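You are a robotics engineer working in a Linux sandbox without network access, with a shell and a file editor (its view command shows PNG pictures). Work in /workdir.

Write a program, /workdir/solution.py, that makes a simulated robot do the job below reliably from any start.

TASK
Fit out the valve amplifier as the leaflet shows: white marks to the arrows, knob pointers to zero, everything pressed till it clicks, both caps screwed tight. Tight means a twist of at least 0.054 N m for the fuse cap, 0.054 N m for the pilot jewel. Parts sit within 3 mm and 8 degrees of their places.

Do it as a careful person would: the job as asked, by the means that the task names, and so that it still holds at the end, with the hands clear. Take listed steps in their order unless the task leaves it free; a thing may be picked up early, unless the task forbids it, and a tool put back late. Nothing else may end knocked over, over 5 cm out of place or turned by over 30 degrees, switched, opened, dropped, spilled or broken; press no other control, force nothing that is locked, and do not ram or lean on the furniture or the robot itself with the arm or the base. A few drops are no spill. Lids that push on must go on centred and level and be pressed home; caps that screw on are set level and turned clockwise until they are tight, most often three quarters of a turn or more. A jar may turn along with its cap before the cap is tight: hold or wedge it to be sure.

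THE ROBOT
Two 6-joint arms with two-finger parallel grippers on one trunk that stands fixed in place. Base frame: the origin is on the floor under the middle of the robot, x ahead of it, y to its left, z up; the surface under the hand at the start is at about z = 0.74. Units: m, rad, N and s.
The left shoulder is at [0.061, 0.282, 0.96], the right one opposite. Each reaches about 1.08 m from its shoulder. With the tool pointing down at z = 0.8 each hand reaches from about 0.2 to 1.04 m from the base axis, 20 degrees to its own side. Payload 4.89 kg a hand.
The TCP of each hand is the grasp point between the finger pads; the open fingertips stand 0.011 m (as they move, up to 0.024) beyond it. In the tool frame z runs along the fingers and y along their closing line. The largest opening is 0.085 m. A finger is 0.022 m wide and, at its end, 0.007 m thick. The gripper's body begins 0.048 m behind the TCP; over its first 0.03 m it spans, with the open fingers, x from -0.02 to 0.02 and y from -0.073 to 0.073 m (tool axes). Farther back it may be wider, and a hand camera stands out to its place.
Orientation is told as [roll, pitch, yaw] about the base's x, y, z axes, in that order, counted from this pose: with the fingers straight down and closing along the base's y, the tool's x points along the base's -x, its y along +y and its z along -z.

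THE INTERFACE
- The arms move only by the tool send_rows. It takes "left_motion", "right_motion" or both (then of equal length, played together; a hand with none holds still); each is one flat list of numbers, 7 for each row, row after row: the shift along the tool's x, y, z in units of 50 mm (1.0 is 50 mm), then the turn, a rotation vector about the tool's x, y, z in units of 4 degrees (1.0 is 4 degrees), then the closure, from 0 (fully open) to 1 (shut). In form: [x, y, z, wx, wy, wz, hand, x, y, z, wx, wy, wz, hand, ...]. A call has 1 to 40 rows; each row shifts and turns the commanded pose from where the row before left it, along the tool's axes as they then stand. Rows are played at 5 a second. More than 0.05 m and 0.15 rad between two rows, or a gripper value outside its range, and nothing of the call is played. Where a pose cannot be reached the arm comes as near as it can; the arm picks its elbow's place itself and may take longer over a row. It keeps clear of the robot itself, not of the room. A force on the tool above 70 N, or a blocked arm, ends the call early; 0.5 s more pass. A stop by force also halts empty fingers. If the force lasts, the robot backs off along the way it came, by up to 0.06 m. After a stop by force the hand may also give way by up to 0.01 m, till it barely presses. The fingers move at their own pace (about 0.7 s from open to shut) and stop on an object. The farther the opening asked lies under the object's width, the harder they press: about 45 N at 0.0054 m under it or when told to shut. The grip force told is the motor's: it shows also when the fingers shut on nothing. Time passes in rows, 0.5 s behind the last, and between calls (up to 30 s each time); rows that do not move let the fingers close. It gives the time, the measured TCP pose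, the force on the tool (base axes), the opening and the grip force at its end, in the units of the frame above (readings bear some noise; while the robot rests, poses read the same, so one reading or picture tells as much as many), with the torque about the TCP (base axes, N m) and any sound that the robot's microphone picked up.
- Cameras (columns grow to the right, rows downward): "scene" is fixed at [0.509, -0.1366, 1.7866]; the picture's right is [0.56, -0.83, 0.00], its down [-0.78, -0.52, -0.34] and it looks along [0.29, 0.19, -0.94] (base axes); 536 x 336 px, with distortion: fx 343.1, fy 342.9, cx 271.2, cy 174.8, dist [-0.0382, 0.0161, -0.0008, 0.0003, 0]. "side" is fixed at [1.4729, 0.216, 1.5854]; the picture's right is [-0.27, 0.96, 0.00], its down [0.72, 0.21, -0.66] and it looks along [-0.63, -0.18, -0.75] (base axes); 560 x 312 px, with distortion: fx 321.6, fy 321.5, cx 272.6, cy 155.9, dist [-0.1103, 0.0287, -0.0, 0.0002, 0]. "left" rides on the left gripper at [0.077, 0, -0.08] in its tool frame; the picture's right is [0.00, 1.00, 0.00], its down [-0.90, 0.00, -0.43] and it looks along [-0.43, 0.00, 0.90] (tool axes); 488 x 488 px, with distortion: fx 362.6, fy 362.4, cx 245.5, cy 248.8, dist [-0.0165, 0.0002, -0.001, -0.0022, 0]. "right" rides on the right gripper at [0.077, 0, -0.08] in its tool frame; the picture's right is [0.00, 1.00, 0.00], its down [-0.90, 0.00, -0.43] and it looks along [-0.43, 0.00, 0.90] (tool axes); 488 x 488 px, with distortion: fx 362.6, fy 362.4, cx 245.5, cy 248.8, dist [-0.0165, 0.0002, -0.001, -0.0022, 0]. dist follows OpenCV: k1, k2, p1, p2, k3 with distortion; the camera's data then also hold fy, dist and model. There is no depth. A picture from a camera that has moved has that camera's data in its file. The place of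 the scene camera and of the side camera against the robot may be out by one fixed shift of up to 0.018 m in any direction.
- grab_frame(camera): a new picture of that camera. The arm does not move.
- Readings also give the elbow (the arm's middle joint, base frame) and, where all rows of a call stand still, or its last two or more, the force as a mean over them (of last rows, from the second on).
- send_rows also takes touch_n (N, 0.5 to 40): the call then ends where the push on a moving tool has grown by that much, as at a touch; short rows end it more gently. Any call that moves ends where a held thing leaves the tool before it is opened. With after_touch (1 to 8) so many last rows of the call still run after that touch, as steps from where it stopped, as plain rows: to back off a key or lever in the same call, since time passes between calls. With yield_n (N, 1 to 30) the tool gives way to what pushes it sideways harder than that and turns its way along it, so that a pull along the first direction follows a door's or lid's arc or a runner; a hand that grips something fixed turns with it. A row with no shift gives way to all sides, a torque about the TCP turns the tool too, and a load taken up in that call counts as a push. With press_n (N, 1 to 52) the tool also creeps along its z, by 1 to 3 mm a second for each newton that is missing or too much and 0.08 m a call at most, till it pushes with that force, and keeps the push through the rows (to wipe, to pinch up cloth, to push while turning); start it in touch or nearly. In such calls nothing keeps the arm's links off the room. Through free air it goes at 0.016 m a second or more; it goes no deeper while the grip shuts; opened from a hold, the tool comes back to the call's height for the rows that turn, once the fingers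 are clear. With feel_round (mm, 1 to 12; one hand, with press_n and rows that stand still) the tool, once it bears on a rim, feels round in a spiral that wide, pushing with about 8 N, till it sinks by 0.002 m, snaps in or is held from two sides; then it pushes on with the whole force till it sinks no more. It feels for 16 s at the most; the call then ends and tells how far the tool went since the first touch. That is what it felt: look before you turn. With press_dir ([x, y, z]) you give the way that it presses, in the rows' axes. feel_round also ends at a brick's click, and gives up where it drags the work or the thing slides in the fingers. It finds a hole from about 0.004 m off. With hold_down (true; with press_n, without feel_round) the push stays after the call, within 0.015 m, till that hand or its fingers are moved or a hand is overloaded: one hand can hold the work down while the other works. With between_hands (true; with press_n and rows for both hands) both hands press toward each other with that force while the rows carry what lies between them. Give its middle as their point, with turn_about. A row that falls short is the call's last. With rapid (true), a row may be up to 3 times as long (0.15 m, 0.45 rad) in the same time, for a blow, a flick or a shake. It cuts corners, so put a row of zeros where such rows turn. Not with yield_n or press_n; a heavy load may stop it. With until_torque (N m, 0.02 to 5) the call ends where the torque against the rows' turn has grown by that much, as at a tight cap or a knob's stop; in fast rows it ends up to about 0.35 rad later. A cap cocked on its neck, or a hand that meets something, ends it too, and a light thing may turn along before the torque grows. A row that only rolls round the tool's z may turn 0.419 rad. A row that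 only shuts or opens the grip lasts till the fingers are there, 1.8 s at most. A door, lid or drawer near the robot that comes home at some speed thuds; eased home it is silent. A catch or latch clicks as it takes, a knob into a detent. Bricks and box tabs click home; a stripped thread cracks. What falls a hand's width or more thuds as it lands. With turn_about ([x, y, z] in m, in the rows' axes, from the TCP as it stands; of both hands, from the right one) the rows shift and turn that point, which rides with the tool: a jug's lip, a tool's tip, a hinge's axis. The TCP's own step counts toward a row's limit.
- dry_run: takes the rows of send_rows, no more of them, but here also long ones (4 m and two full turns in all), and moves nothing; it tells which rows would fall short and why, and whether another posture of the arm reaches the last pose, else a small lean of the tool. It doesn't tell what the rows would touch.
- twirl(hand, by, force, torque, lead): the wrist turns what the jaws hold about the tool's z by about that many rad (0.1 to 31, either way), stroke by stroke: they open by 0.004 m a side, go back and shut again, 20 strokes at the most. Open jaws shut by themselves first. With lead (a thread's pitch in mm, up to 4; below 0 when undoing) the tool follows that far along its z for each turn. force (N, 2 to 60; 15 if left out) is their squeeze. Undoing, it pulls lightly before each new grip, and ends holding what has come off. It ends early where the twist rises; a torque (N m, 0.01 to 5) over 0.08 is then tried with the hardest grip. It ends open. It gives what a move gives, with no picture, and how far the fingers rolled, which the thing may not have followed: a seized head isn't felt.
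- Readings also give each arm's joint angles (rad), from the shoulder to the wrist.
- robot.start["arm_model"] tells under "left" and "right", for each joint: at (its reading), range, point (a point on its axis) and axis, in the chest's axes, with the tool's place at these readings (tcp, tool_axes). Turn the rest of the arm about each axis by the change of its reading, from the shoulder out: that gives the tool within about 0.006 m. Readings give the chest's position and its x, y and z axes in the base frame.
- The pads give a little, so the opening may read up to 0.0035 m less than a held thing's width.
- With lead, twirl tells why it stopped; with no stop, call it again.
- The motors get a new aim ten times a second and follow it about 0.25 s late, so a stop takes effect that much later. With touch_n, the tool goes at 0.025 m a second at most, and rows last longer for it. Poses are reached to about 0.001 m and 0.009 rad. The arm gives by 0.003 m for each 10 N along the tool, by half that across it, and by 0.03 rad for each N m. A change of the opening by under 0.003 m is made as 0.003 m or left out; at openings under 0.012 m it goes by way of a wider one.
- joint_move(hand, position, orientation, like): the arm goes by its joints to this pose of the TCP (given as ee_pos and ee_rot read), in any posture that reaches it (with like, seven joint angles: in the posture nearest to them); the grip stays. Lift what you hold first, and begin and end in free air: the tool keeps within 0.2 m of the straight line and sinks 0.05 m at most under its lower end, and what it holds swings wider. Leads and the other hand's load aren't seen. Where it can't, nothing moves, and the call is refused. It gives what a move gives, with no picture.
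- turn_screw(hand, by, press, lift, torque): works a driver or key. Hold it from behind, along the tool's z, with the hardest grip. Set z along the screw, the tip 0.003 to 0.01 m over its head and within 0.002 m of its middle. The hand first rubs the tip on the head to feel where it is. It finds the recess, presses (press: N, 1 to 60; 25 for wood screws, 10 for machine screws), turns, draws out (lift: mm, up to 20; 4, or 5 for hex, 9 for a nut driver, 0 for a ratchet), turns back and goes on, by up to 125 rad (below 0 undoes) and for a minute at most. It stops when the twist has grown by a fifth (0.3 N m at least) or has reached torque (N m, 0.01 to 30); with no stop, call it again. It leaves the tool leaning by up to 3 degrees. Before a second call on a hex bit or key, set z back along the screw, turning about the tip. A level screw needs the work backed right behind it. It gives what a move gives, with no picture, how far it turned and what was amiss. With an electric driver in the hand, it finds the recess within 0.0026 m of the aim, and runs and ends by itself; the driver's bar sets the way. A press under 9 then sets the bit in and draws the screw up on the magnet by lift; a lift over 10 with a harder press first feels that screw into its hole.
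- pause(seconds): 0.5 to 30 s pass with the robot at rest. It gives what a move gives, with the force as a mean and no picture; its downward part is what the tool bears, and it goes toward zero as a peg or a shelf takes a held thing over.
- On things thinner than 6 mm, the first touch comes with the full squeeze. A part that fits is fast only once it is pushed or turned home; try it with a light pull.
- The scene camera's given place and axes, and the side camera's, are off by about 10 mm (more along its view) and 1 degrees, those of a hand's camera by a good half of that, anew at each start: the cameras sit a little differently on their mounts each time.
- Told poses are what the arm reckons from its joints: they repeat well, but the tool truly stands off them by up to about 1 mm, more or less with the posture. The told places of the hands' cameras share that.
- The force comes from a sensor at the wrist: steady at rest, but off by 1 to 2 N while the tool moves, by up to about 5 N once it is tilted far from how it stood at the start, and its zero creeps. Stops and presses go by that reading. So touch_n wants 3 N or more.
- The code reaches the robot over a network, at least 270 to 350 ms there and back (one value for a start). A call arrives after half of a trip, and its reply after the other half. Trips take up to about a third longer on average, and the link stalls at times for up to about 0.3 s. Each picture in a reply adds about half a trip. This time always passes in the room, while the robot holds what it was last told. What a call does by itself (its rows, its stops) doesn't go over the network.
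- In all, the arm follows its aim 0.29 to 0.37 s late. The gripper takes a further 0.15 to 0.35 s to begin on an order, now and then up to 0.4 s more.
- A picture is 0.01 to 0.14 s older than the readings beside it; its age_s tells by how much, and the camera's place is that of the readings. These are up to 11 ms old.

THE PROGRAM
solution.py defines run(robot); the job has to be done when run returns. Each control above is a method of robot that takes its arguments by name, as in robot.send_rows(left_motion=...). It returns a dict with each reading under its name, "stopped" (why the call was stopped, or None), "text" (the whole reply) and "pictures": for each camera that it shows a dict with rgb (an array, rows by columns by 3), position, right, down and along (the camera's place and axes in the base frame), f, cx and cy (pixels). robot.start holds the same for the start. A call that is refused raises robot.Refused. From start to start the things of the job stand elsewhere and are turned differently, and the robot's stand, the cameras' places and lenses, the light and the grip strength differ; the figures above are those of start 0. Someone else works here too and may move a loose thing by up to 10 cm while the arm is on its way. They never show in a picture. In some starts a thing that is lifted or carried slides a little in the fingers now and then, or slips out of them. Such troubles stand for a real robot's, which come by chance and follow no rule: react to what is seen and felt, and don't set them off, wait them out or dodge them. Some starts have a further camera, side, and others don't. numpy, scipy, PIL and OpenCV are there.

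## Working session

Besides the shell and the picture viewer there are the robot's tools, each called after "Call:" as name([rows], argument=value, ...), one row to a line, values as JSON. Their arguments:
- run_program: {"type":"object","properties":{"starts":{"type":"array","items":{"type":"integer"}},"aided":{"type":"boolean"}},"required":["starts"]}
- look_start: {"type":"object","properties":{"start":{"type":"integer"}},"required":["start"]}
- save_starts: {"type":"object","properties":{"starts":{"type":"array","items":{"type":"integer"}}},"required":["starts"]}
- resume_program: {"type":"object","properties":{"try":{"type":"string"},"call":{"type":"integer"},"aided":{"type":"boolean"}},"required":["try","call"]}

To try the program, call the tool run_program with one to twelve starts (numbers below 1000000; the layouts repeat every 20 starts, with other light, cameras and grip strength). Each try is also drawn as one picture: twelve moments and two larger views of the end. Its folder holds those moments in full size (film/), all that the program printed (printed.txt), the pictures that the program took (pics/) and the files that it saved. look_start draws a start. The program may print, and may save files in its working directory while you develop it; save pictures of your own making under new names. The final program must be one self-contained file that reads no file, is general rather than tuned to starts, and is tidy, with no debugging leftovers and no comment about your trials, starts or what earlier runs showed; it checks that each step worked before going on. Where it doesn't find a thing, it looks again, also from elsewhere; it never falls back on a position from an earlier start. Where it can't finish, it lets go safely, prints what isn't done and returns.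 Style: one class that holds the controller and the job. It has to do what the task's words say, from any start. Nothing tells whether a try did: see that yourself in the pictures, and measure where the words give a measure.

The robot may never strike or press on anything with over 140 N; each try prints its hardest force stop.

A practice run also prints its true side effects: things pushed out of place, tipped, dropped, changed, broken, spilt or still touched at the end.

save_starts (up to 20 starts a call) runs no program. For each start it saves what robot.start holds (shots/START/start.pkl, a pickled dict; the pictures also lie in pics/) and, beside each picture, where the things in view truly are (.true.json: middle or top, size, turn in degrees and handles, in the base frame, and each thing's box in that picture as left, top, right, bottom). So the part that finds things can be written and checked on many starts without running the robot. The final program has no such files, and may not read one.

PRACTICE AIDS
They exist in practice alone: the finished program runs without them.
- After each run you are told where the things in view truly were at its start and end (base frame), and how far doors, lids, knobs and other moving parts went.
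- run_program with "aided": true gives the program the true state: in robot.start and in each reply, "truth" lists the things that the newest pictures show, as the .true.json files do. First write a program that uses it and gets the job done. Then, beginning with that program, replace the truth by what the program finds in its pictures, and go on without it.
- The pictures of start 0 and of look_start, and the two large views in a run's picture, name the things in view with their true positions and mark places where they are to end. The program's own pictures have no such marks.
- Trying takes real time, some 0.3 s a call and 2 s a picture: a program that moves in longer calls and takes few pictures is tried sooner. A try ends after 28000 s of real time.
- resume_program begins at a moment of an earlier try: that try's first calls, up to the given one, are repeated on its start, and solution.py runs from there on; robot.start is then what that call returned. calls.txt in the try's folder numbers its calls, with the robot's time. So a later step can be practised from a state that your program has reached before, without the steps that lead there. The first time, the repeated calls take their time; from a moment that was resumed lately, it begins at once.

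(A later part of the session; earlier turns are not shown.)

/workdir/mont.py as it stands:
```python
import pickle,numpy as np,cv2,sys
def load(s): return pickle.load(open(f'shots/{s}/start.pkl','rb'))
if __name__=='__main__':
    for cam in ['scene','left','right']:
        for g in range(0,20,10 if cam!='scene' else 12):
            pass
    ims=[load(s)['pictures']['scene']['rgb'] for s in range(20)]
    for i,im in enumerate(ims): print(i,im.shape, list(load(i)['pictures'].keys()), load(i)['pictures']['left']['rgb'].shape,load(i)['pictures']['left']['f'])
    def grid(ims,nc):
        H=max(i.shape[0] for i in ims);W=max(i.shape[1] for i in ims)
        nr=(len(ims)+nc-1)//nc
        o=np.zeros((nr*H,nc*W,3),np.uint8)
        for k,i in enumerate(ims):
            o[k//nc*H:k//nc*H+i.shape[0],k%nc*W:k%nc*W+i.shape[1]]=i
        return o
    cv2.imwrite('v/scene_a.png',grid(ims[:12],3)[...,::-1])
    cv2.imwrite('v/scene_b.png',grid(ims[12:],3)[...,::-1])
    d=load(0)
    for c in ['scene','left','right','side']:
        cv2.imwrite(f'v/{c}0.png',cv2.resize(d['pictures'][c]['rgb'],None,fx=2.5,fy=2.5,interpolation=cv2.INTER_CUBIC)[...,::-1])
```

View /workdir/v/scene_a.png

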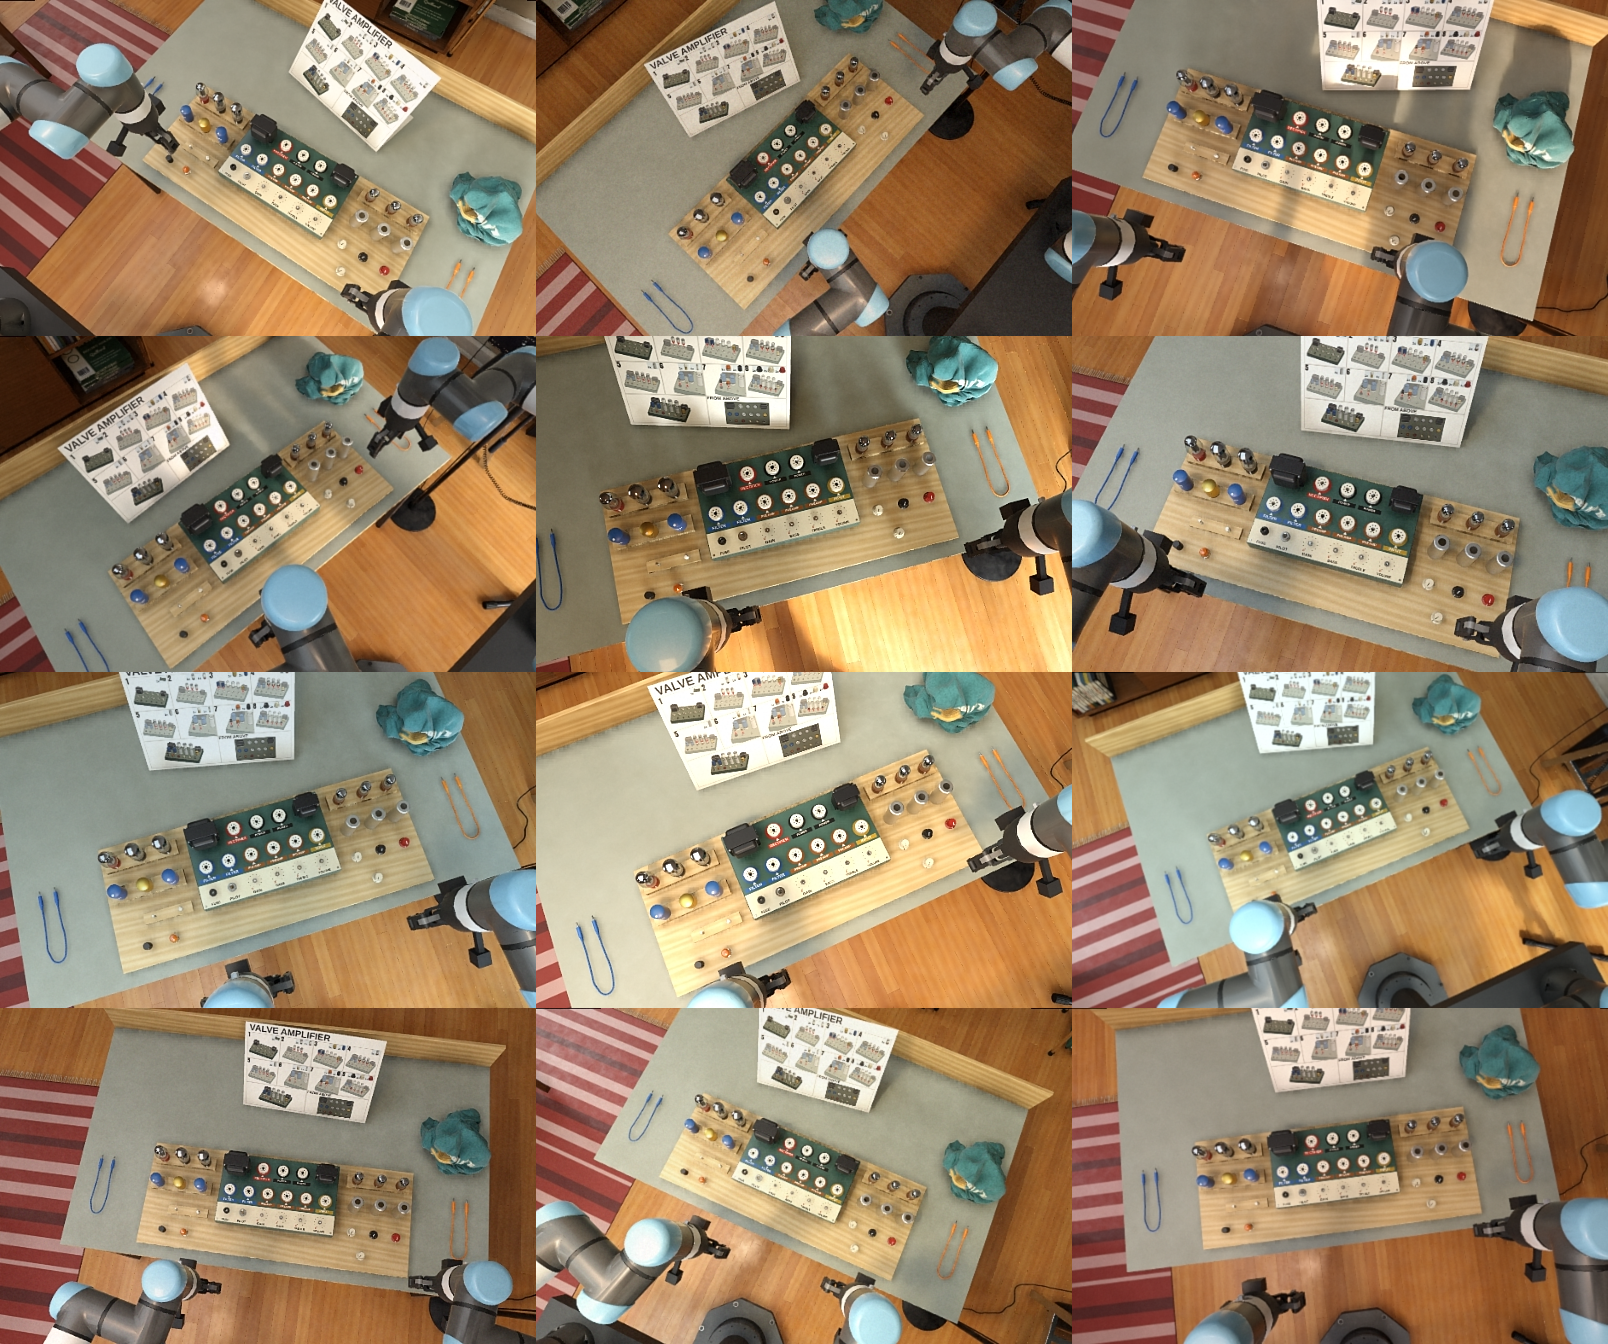

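View /workdir/v/scene0.png

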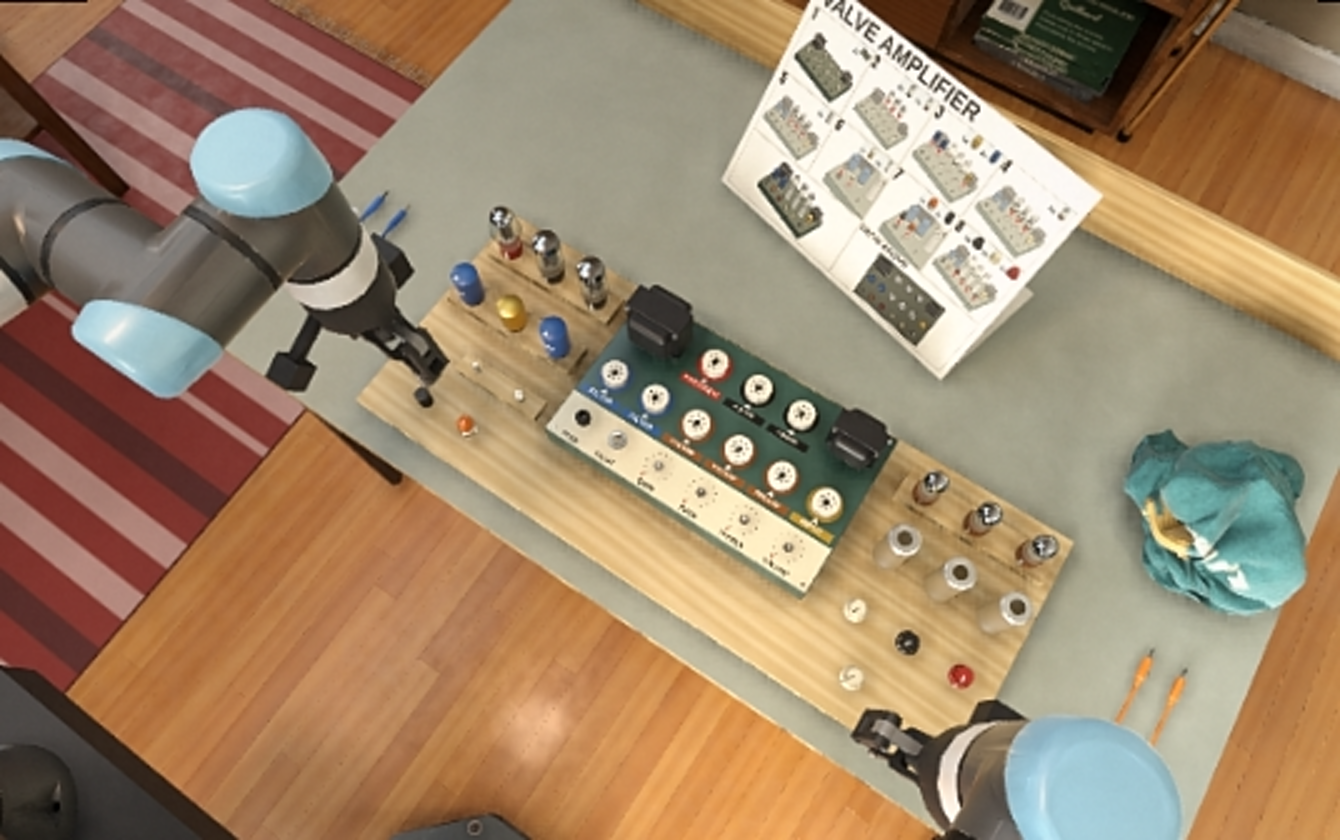

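```bash
cd /workdir; python3 - <<'E'
import json,pickle,glob
for s in range(20):
    d=pickle.load(open(f'shots/{s}/start.pkl','rb'))
    T={}
    for f in glob.glob(f'shots/{s}/pics/*.true.json'):
        for t in json.load(open(f))['things']:
            T[(t['name'],tuple(t['centre']))]=t
    print(s,d['left_ee_pos'],d['right_ee_pos'],d['left_ee_rot'],d['chest position'],d['chest axes'][0], len(T))
    if s<6:
      for k,t in sorted(T.items()): print('    ',t['name'],t['centre'],t['size'],t['yaw'],t['foot_top_z'], [k for k in t if k not in('name','centre','size','yaw','tilt','foot_top_z','box')])
E
```

```text
0 [0.6651, 0.2913, 1.0342] [0.6056, -0.3114, 1.0593] [0.0, 0.0, -0.002] [0.0001, -0.0, 0.96] [1.0, -0.0004, 0.0] 16
     can capacitor [0.84, 0.265, 0.787] [0.034, 0.034, 0.071] -101.0 [0.752, 0.823] []
     can capacitor [0.84, 0.405, 0.787] [0.034, 0.034, 0.071] -112.0 [0.752, 0.823] []
     fuse cap [0.69, 0.37, 0.762] [0.019, 0.019, 0.026] -90.0 [0.749, 0.775] []
     input transformer [0.84, 0.335, 0.78] [0.034, 0.034, 0.057] -96.0 [0.752, 0.809] []
     mains fuse [0.758, 0.335, 0.765] [0.006, 0.006, 0.032] -90.0 [0.749, 0.781] []
     pilot bulb [0.758, 0.265, 0.763] [0.011, 0.011, 0.028] -90.0 [0.749, 0.777] []
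     pilot jewel [0.69, 0.3, 0.764] [0.022, 0.023, 0.03] -90.0 [0.749, 0.779] []
     power valve [0.925, 0.265, 0.802] [0.037, 0.036, 0.101] -75.0 [0.752, 0.853] []
     power valve [0.925, 0.335, 0.802] [0.037, 0.036, 0.101] -89.0 [0.752, 0.853] []
     preamp valve [0.925, -0.365, 0.791] [0.032, 0.032, 0.078] -113.0 [0.752, 0.83] []
     preamp valve [0.925, -0.295, 0.791] [0.032, 0.032, 0.078] -113.0 [0.752, 0.83] []
     preamp valve [0.925, -0.225, 0.791] [0.032, 0.032, 0.078] -95.0 [0.752, 0.83] []
     rectifier valve [0.925, 0.405, 0.802] [0.042, 0.041, 0.101] -75.0 [0.752, 0.853] []
     valve shield [0.84, -0.365, 0.791] [0.037, 0.036, 0.085] -90.0 [0.749, 0.834] []
     valve shield [0.84, -0.295, 0.791] [0.037, 0.036, 0.085] -90.0 [0.749, 0.834] []
     valve shield [0.84, -0.225, 0.791] [0.037, 0.036, 0.085] -90.0 [0.749, 0.834] []
1 [0.5729, 0.1868, 1.0369] [0.6604, -0.3516, 1.0815] [0.0, -0.002, 0.0] [-0.0, -0.0, 0.96] [1.0, 0.0, 0.0] 16
     can capacitor [0.84, 0.265, 0.787] [0.034, 0.034, 0.071] -101.0 [0.752, 0.823] []
     can capacitor [0.84, 0.405, 0.787] [0.034, 0.034, 0.071] -112.0 [0.752, 0.823] []
     fuse cap [0.69, 0.37, 0.762] [0.019, 0.019, 0.026] -90.0 [0.749, 0.775] []
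     input transformer [0.84, 0.335, 0.78] [0.034, 0.034, 0.057] -96.0 [0.752, 0.809] []
     mains fuse [0.758, 0.335, 0.765] [0.006, 0.006, 0.032] -90.0 [0.749, 0.781] []
     pilot bulb [0.758, 0.265, 0.763] [0.011, 0.011, 0.028] -90.0 [0.749, 0.777] []
     pilot jewel [0.69, 0.3, 0.764] [0.022, 0.023, 0.03] -90.0 [0.749, 0.779] []
     power valve [0.925, 0.265, 0.802] [0.037, 0.036, 0.101] -75.0 [0.752, 0.853] []
     power valve [0.925, 0.335, 0.802] [0.037, 0.036, 0.101] -89.0 [0.752, 0.853] []
     preamp valve [0.925, -0.365, 0.791] [0.032, 0.032, 0.078] -113.0 [0.752, 0.83] []
     preamp valve [0.925, -0.295, 0.791] [0.032, 0.032, 0.078] -113.0 [0.752, 0.83] []
     preamp valve [0.925, -0.225, 0.791] [0.032, 0.032, 0.078] -95.0 [0.752, 0.83] []
     rectifier valve [0.925, 0.405, 0.802] [0.042, 0.041, 0.101] -75.0 [0.752, 0.853] []
     valve shield [0.84, -0.365, 0.791] [0.037, 0.036, 0.085] -90.0 [0.749, 0.834] []
     valve shield [0.84, -0.295, 0.791] [0.037, 0.036, 0.085] -90.0 [0.749, 0.834] []
     valve shield [0.84, -0.225, 0.791] [0.037, 0.036, 0.085] -90.0 [0.749, 0.834] []
2 [0.5222, 0.2023, 1.0458] [0.6345, -0.2708, 1.0161] [0.0, 0.0, 0.0] [0.0001, -0.0001, 0.96] [1.0, -0.0004, 0.0] 16
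     can capacitor [0.84, 0.265, 0.787] [0.034, 0.034, 0.071] -101.0 [0.752, 0.823] []
     can capacitor [0.84, 0.405, 0.787] [0.034, 0.034, 0.071] -112.0 [0.752, 0.823] []
     fuse cap [0.69, 0.37, 0.762] [0.019, 0.019, 0.026] -90.0 [0.749, 0.775] []
     input transformer [0.84, 0.335, 0.78] [0.034, 0.034, 0.057] -96.0 [0.752, 0.809] []
     mains fuse [0.758, 0.335, 0.765] [0.006, 0.006, 0.032] -90.0 [0.749, 0.781] []
     pilot bulb [0.758, 0.265, 0.763] [0.011, 0.011, 0.028] -90.0 [0.749, 0.777] []
     pilot jewel [0.69, 0.3, 0.764] [0.022, 0.023, 0.03] -90.0 [0.749, 0.779] []
     power valve [0.925, 0.265, 0.802] [0.037, 0.036, 0.101] -75.0 [0.752, 0.853] []
     power valve [0.925, 0.335, 0.802] [0.037, 0.036, 0.101] -89.0 [0.752, 0.853] []
     preamp valve [0.925, -0.365, 0.791] [0.032, 0.032, 0.078] -113.0 [0.752, 0.83] []
     preamp valve [0.925, -0.295, 0.791] [0.032, 0.032, 0.078] -113.0 [0.752, 0.83] []
     preamp valve [0.925, -0.225, 0.791] [0.032, 0.032, 0.078] -95.0 [0.752, 0.83] []
     rectifier valve [0.925, 0.405, 0.802] [0.042, 0.041, 0.101] -75.0 [0.752, 0.853] []
     valve shield [0.84, -0.365, 0.791] [0.037, 0.036, 0.085] -90.0 [0.749, 0.834] []
     valve shield [0.84, -0.295, 0.791] [0.037, 0.036, 0.085] -90.0 [0.749, 0.834] []
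     valve shield [0.84, -0.225, 0.791] [0.037, 0.036, 0.085] -90.0 [0.749, 0.834] []
3 [0.5378, 0.1568, 1.0823] [0.7014, -0.3144, 1.0303] [0.0, 0.002, -0.002] [-0.0002, 0.0001, 0.9599] [1.0, -0.0004, 0.0] 16
     can capacitor [0.84, 0.265, 0.787] [0.034, 0.034, 0.071] -101.0 [0.752, 0.823] []
     can capacitor [0.84, 0.405, 0.787] [0.034, 0.034, 0.071] -112.0 [0.752, 0.823] []
     fuse cap [0.69, 0.37, 0.762] [0.019, 0.019, 0.026] -90.0 [0.749, 0.775] []
     input transformer [0.84, 0.335, 0.78] [0.034, 0.034, 0.057] -96.0 [0.752, 0.809] []
     mains fuse [0.758, 0.335, 0.765] [0.006, 0.006, 0.032] -90.0 [0.749, 0.781] []
     pilot bulb [0.758, 0.265, 0.763] [0.011, 0.011, 0.028] -90.0 [0.749, 0.777] []
     pilot jewel [0.69, 0.3, 0.764] [0.022, 0.023, 0.03] -90.0 [0.749, 0.779] []
     power valve [0.925, 0.265, 0.802] [0.037, 0.036, 0.101] -75.0 [0.752, 0.853] []
     power valve [0.925, 0.335, 0.802] [0.037, 0.036, 0.101] -89.0 [0.752, 0.853] []
     preamp valve [0.925, -0.365, 0.791] [0.032, 0.032, 0.078] -113.0 [0.752, 0.83] []
     preamp valve [0.925, -0.295, 0.791] [0.032, 0.032, 0.078] -113.0 [0.752, 0.83] []
     preamp valve [0.925, -0.225, 0.791] [0.032, 0.032, 0.078] -95.0 [0.752, 0.83] []
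     rectifier valve [0.925, 0.405, 0.802] [0.042, 0.041, 0.101] -75.0 [0.752, 0.853] []
     valve shield [0.84, -0.365, 0.791] [0.037, 0.036, 0.085] -90.0 [0.749, 0.834] []
     valve shield [0.84, -0.295, 0.791] [0.037, 0.036, 0.085] -90.0 [0.749, 0.834] []
     valve shield [0.84, -0.225, 0.791] [0.037, 0.036, 0.085] -90.0 [0.749, 0.834] []
4 [0.5819, 0.1715, 1.1109] [0.5941, -0.3359, 1.0622] [0.0, 0.0, 0.0] [-0.0001, 0.0, 0.96] [1.0, -0.0004, 0.0] 16
     can capacitor [0.84, 0.265, 0.787] [0.034, 0.034, 0.071] -101.0 [0.752, 0.823] []
     can capacitor [0.84, 0.405, 0.787] [0.034, 0.034, 0.071] -112.0 [0.752, 0.823] []
     fuse cap [0.69, 0.37, 0.762] [0.019, 0.019, 0.026] -90.0 [0.749, 0.775] []
     input transformer [0.84, 0.335, 0.78] [0.034, 0.034, 0.057] -96.0 [0.752, 0.809] []
     mains fuse [0.758, 0.335, 0.765] [0.006, 0.006, 0.032] -90.0 [0.749, 0.781] []
     pilot bulb [0.758, 0.265, 0.763] [0.011, 0.011, 0.028] -90.0 [0.749, 0.777] []
     pilot jewel [0.69, 0.3, 0.764] [0.022, 0.023, 0.03] -90.0 [0.749, 0.779] []
     power valve [0.925, 0.265, 0.802] [0.037, 0.036, 0.101] -75.0 [0.752, 0.853] []
     power valve [0.925, 0.335, 0.802] [0.037, 0.036, 0.101] -89.0 [0.752, 0.853] []
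     preamp valve [0.925, -0.365, 0.791] [0.032, 0.032, 0.078] -113.0 [0.752, 0.83] []
     preamp valve [0.925, -0.295, 0.791] [0.032, 0.032, 0.078] -113.0 [0.752, 0.83] []
     preamp valve [0.925, -0.225, 0.791] [0.032, 0.032, 0.078] -95.0 [0.752, 0.83] []
     rectifier valve [0.925, 0.405, 0.802] [0.042, 0.041, 0.101] -75.0 [0.752, 0.853] []
     valve shield [0.84, -0.365, 0.791] [0.037, 0.036, 0.085] -90.0 [0.749, 0.834] []
     valve shield [0.84, -0.295, 0.791] [0.037, 0.036, 0.085] -90.0 [0.749, 0.834] []
     valve shield [0.84, -0.225, 0.791] [0.037, 0.036, 0.085] -90.0 [0.749, 0.834] []
5 [0.5791, 0.2291, 1.0396] [0.6302, -0.3129, 1.0293] [0.0, -0.002, -0.002] [-0.0003, 0.0, 0.9601] [1.0, -0.0004, 0.0] 16
     can capacitor [0.84, 0.265, 0.787] [0.034, 0.034, 0.071] -101.0 [0.752, 0.823] []
     can capacitor [0.84, 0.405, 0.787] [0.034, 0.034, 0.071] -112.0 [0.752, 0.823] []
     fuse cap [0.69, 0.37, 0.762] [0.019, 0.019, 0.026] -90.0 [0.749, 0.775] []
     input transformer [0.84, 0.335, 0.78] [0.034, 0.034, 0.057] -96.0 [0.752, 0.809] []
     mains fuse [0.758, 0.335, 0.765] [0.006, 0.006, 0.032] -90.0 [0.749, 0.781] []
     pilot bulb [0.758, 0.265, 0.763] [0.011, 0.011, 0.028] -90.0 [0.749, 0.777] []
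     pilot jewel [0.69, 0.3, 0.764] [0.022, 0.023, 0.03] -90.0 [0.749, 0.779] []
     power valve [0.925, 0.265, 0.802] [0.037, 0.036, 0.101] -75.0 [0.752, 0.853] []
     power valve [0.925, 0.335, 0.802] [0.037, 0.036, 0.101] -89.0 [0.752, 0.853] []
     preamp valve [0.925, -0.365, 0.791] [0.032, 0.032, 0.078] -113.0 [0.752, 0.83] []
     preamp valve [0.925, -0.295, 0.791] [0.032, 0.032, 0.078] -113.0 [0.752, 0.83] []
     preamp valve [0.925, -0.225, 0.791] [0.032, 0.032, 0.078] -95.0 [0.752, 0.83] []
     rectifier valve [0.925, 0.405, 0.802] [0.042, 0.041, 0.101] -75.0 [0.752, 0.853] []
     valve shield [0.84, -0.365, 0.791] [0.037, 0.036, 0.085] -90.0 [0.749, 0.834] []
     valve shield [0.84, -0.295, 0.791] [0.037, 0.036, 0.085] -90.0 [0.749, 0.834] []
     valve shield [0.84, -0.225, 0.791] [0.037, 0.036, 0.085] -90.0 [0.749, 0.834] []
6 [0.5465, 0.1234, 1.1076] [0.5695, -0.2553, 1.0428] [0.0, 0.0, -0.001] [0.0001, -0.0001, 0.96] [1.0, -0.0004, 0.0] 16
7 [0.5949, 0.235, 1.0305] [0.6342, -0.2746, 1.0523] [0.0, 0.0, 0.0] [0.0001, -0.0002, 0.96] [1.0, -0.0004, 0.0] 16
8 [0.5834, 0.2356, 1.0681] [0.5527, -0.2988, 1.0595] [0.0, 0.002, 0.0] [0.0001, 0.0, 0.96] [1.0, 0.0, 0.0] 16
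9 [0.5296, 0.1835, 1.0545] [0.6003, -0.3881, 1.077] [0.0, -0.002, 0.0] [-0.0001, -0.0001, 0.96] [1.0, -0.0004, 0.0] 16
10 [0.547, 0.1225, 1.0285] [0.58, -0.2466, 1.0453] [0.0, 0.0, 0.0] [-0.0001, -0.0, 0.9599] [1.0, -0.0004, 0.0] 16
11 [0.5347, 0.1681, 1.1061] [0.6166, -0.3159, 1.0887] [0.0, 0.0, 0.0] [-0.0, 0.0001, 0.9599] [1.0, -0.0004, 0.0] 16
12 [0.5397, 0.1513, 1.0315] [0.5947, -0.2584, 1.1237] [0.0, 0.0, -0.002] [-0.0, -0.0, 0.96] [1.0, -0.0004, 0.0] 16
13 [0.5685, 0.2091, 1.0346] [0.6461, -0.3818, 1.119] [0.0, 0.0, 0.002] [0.0, 0.0001, 0.96] [1.0, 0.0, 0.0] 16
14 [0.5264, 0.1923, 1.0941] [0.5191, -0.2993, 1.065] [0.0, 0.0, 0.0] [0.0001, 0.0, 0.96] [1.0, 0.0, 0.0] 16
15 [0.6474, 0.2302, 1.0441] [0.5042, -0.3175, 1.0893] [0.0, 0.0, -0.002] [0.0, 0.0001, 0.96] [1.0, 0.0, 0.0] 16
16 [0.6291, 0.1793, 1.0418] [0.695, -0.2829, 1.037] [0.0, 0.0, -0.002] [-0.0, 0.0001, 0.9599] [1.0, -0.0004, 0.0] 16
17 [0.539, 0.1535, 1.1216] [0.5034, -0.2455, 1.1067] [-0.002, -0.002, 0.0] [0.0, 0.0001, 0.96] [1.0, -0.0004, 0.0] 16
18 [0.5387, 0.1559, 1.0856] [0.6327, -0.273, 1.0487] [0.002, -0.002, 0.0] [0.0, 0.0, 0.9599] [1.0, -0.0004, 0.0] 16
19 [0.5198, 0.2103, 1.1108] [0.5699, -0.3492, 1.0259] [0.0, 0.0, 0.0] [-0.0001, -0.0001, 0.96] [1.0, -0.0004, 0.0] 16
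```

View /workdir/v/left0.png

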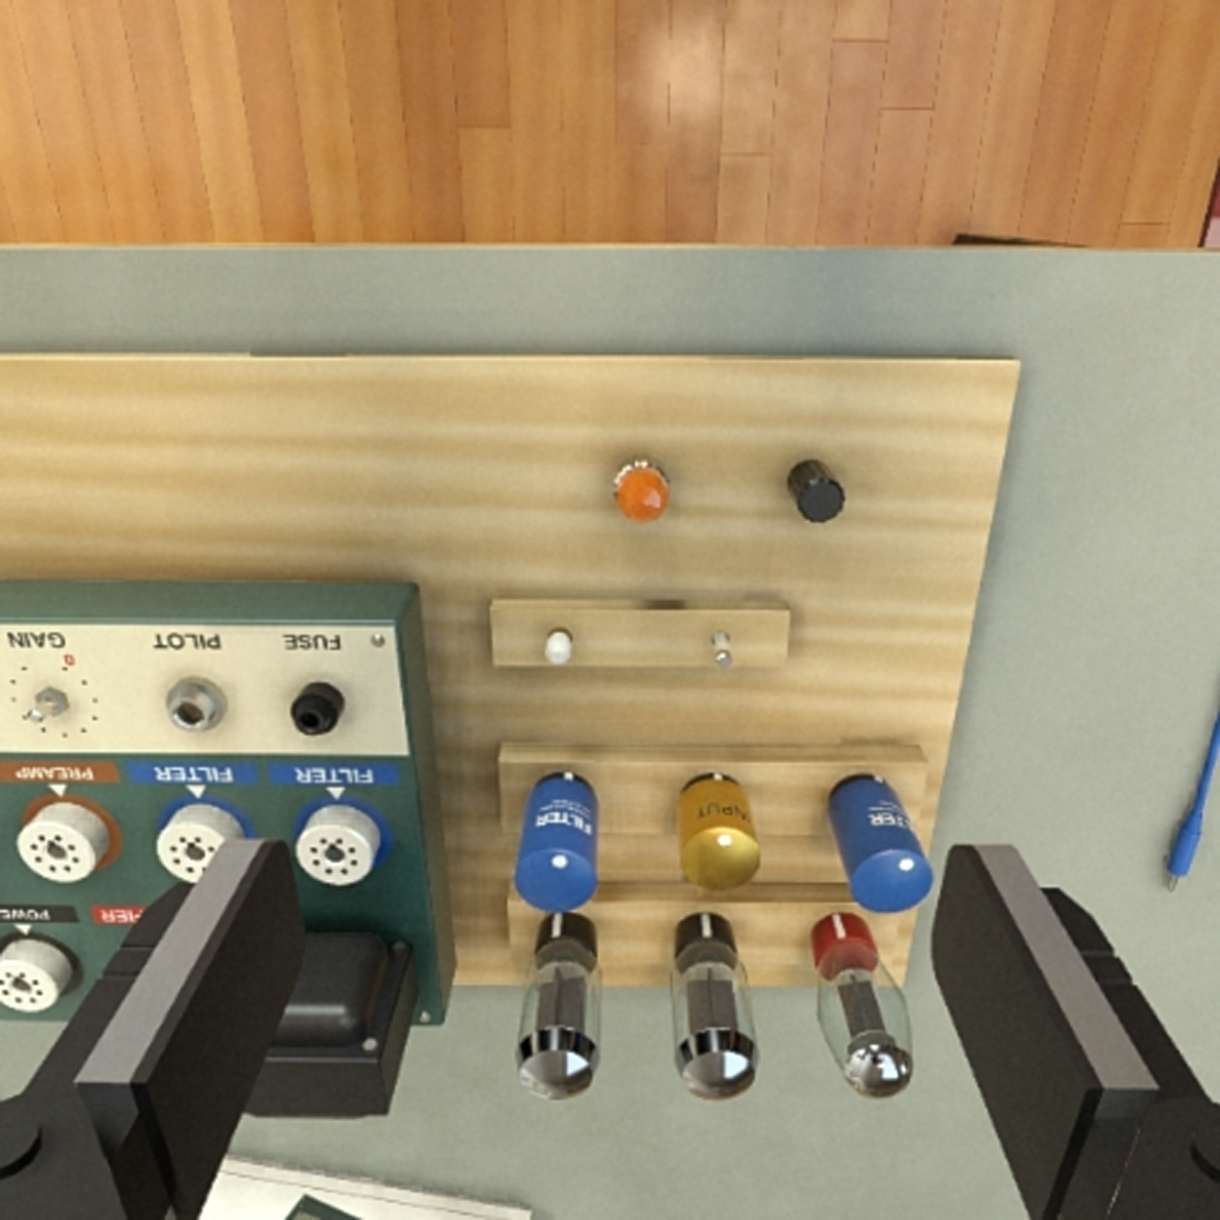

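View /workdir/v/right0.png

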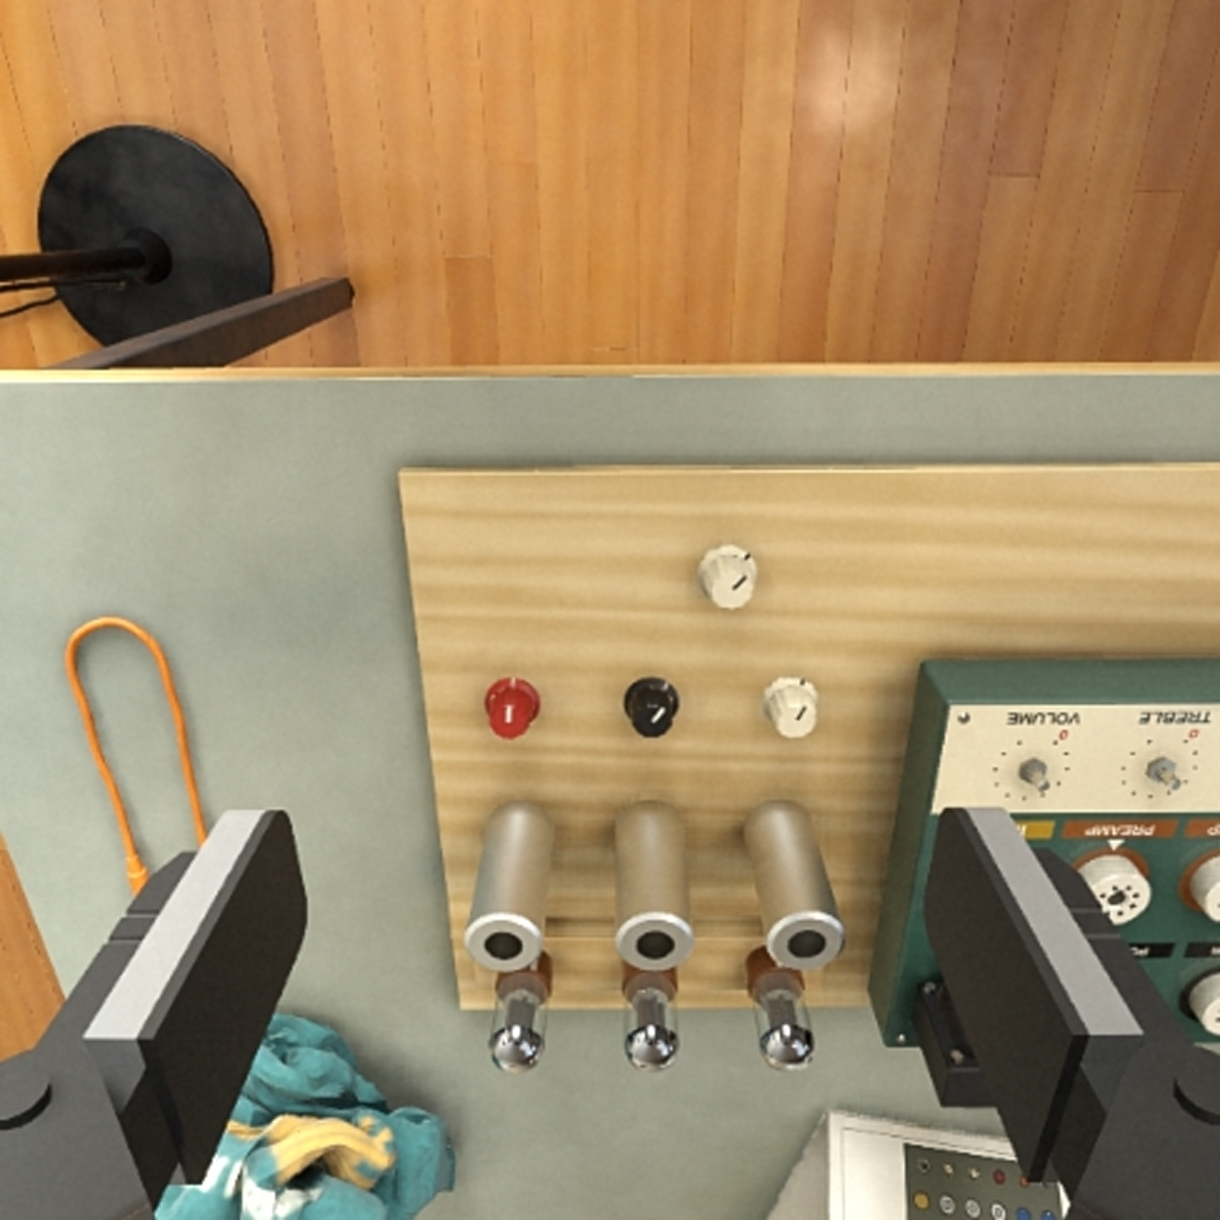

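```bash
cd /workdir; python3 - <<'E'
import json,pickle,glob
ref=None
for s in range(20):
    T={}
    for f in glob.glob(f'shots/{s}/pics/*.true.json'):
        for t in json.load(open(f))['things']:
            T[(t['name'],tuple(t['centre']),t['yaw'])]=t
    k=sorted(T)
    if ref is None: ref=k
    print(s,k==ref)
from mont import *
ims=[load(s)['pictures']['right']['rgb'][100:,:] for s in range(12)]
o=np.vstack([np.hstack(ims[i*4:i*4+4]) for i in range(3)])
cv2.imwrite('v/r.png',o[...,::-1])
ims=[load(s)['pictures']['left']['rgb'][100:,:] for s in range(12)]
o=np.vstack([np.hstack(ims[i*4:i*4+4]) for i in range(3)])
cv2.imwrite('v/l.png',o[...,::-1])
E
```

```text
0 True
1 True
2 True
3 True
4 True
5 True
6 True
7 True
8 True
9 True
10 False
11 True
12 True
13 True
14 True
15 True
16 True
17 False
18 True
19 True
```

View /workdir/v/r.png

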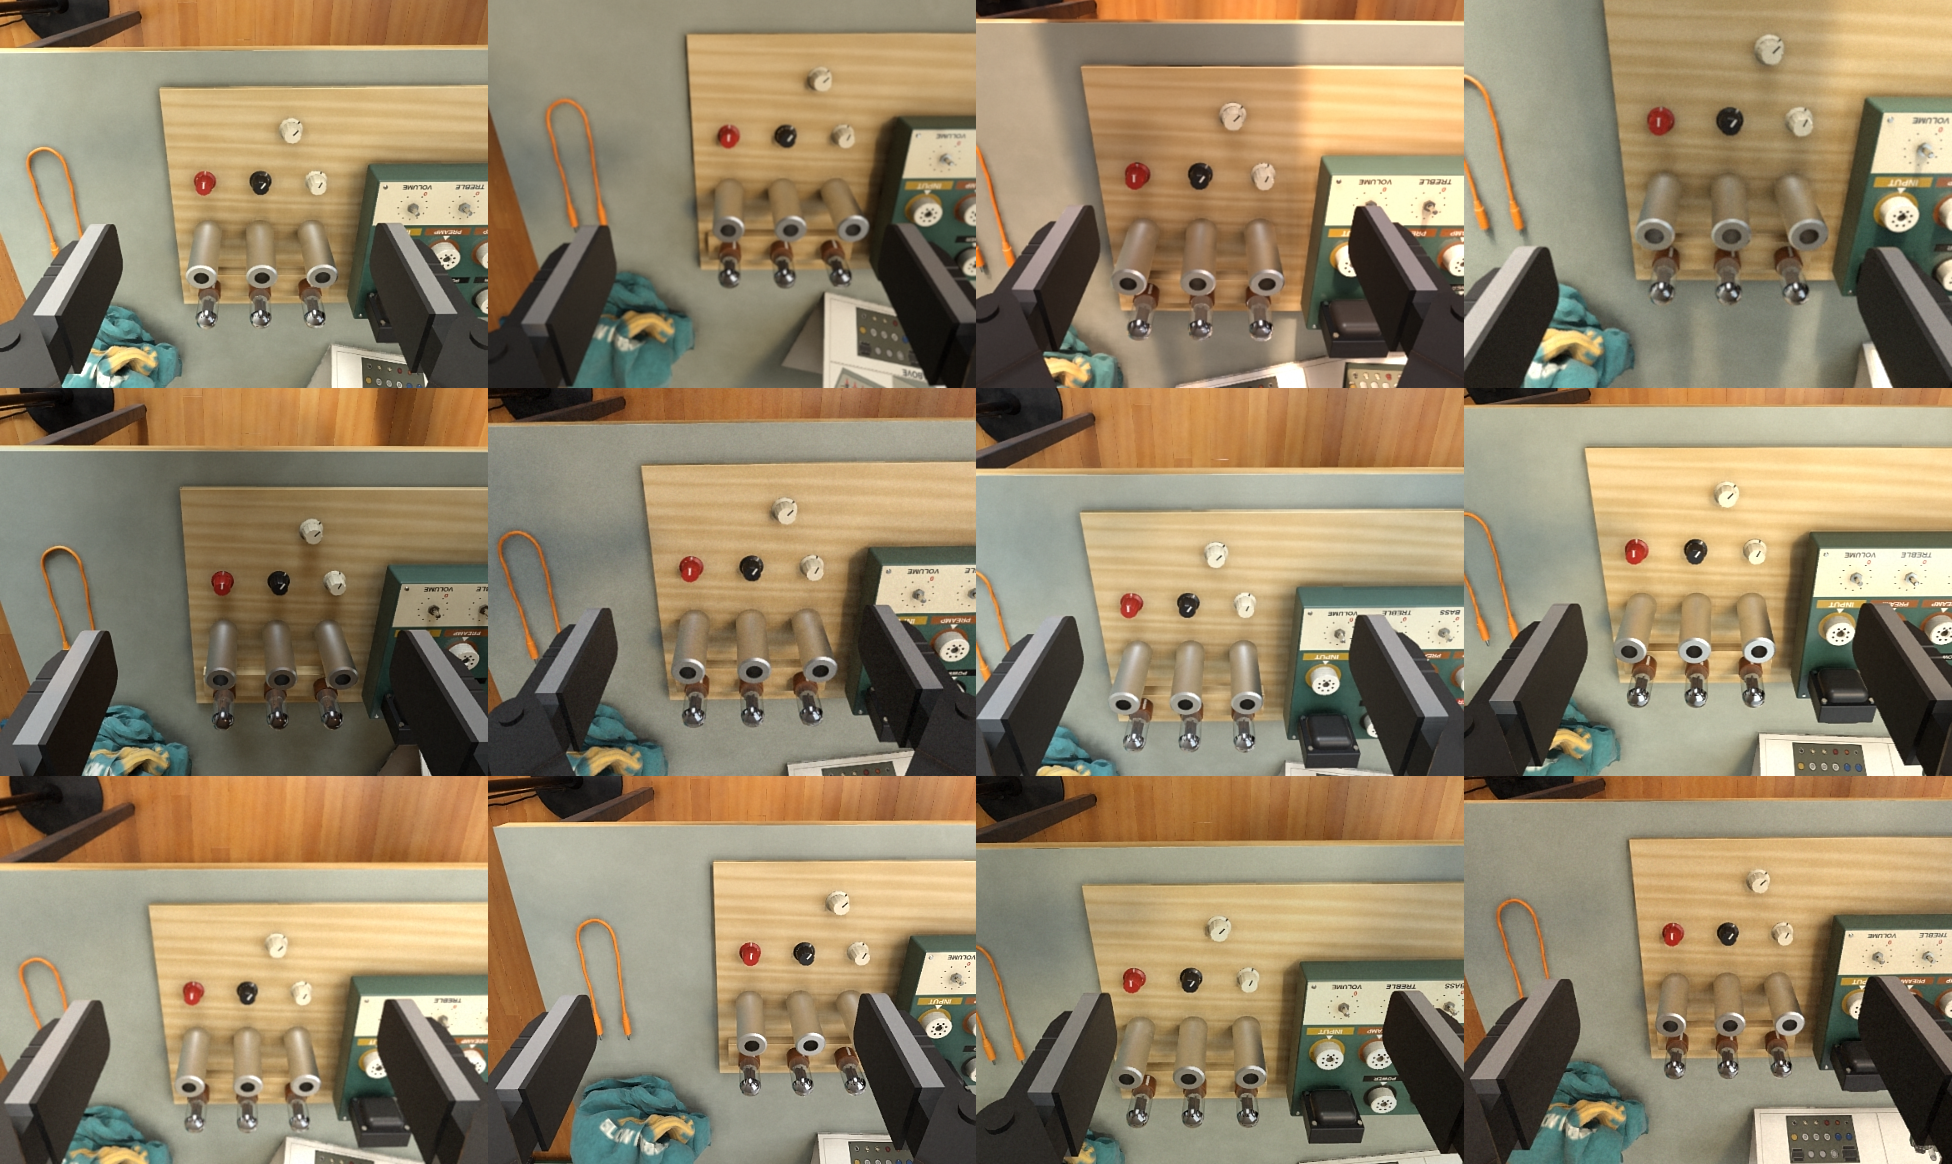

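View /workdir/v/l.png

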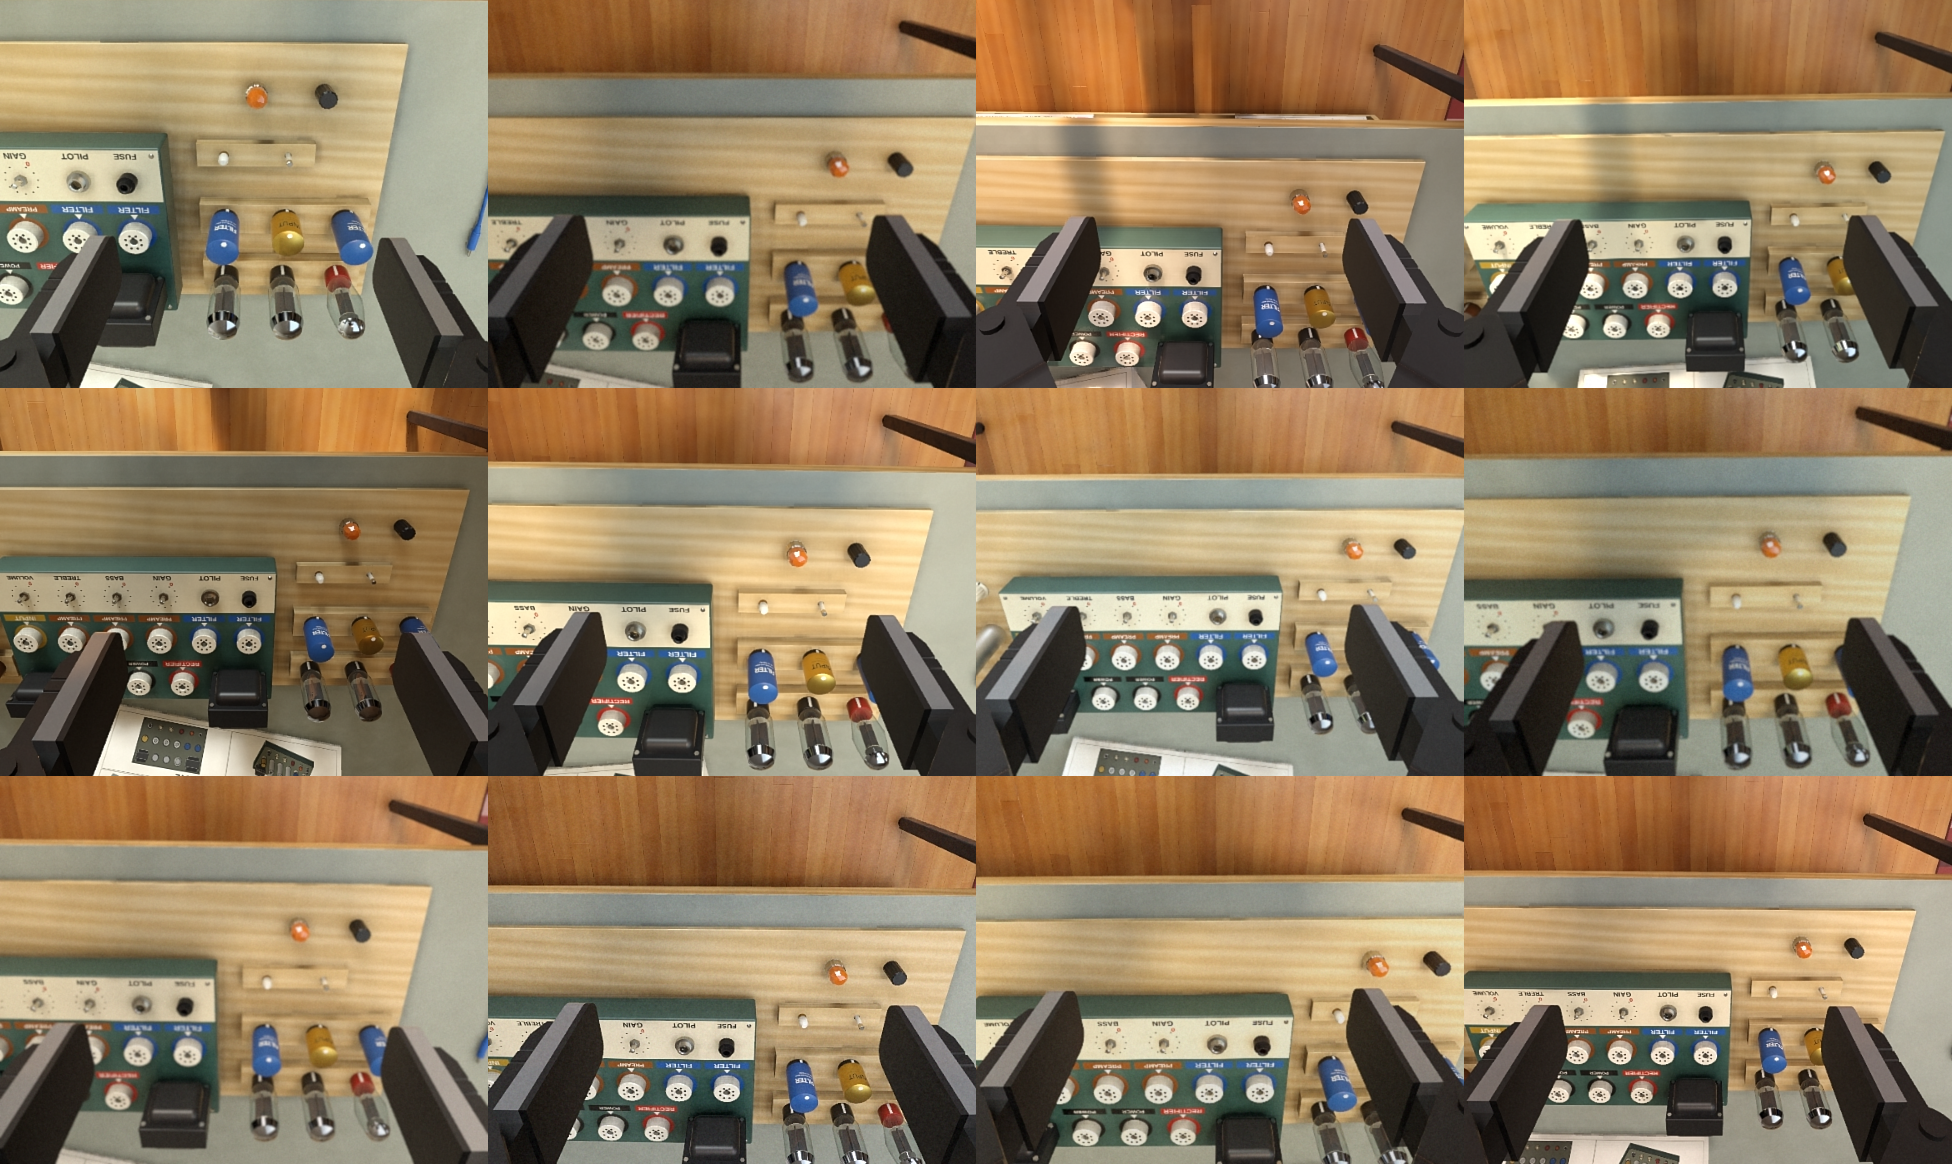

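Call:
look_start(start=777)

```text
clock: 0.0
left_ee_pos: [0.601, 0.1393, 1.0414]
left_ee_rot: [0.0, 0.0, -0.002]
left_wrist_force: [0.0, 0.0, 0.0]
left_torque: [0.0, 0.0, 0.0]
left_width: 0.0852
left_finger_force: 0.0
left_joint angles: [0.257, 0.267, 0.0, 1.527, 1.794, 1.571, 0.255]
left_elbow: [0.167, 0.3851, 1.3701]
right_ee_pos: [0.5609, -0.2859, 1.0167]
right_ee_rot: [0.0, 0.0, -0.002]
right_wrist_force: [0.0, 0.0, 0.0]
right_torque: [0.0, 0.0, 0.0]
right_width: 0.0852
right_finger_force: 0.0
right_joint angles: [0.002, 0.07, 0.0, 1.826, 1.897, 1.571, 0.002]
right_elbow: [0.0899, -0.4132, 1.384]
chest position: [0.0001, -0.0, 0.96]
chest axes: [[1.0, -0.0004, 0.0], [0.0004, 1.0, 0.0], [0.0, 0.0, 1.0]]
pictures: runs/002_start777/pics/000_scene.png, runs/002_start777/pics/000_right.png, runs/002_start777/pics/000_left.png, runs/002_start777/pics/000_side.png
```

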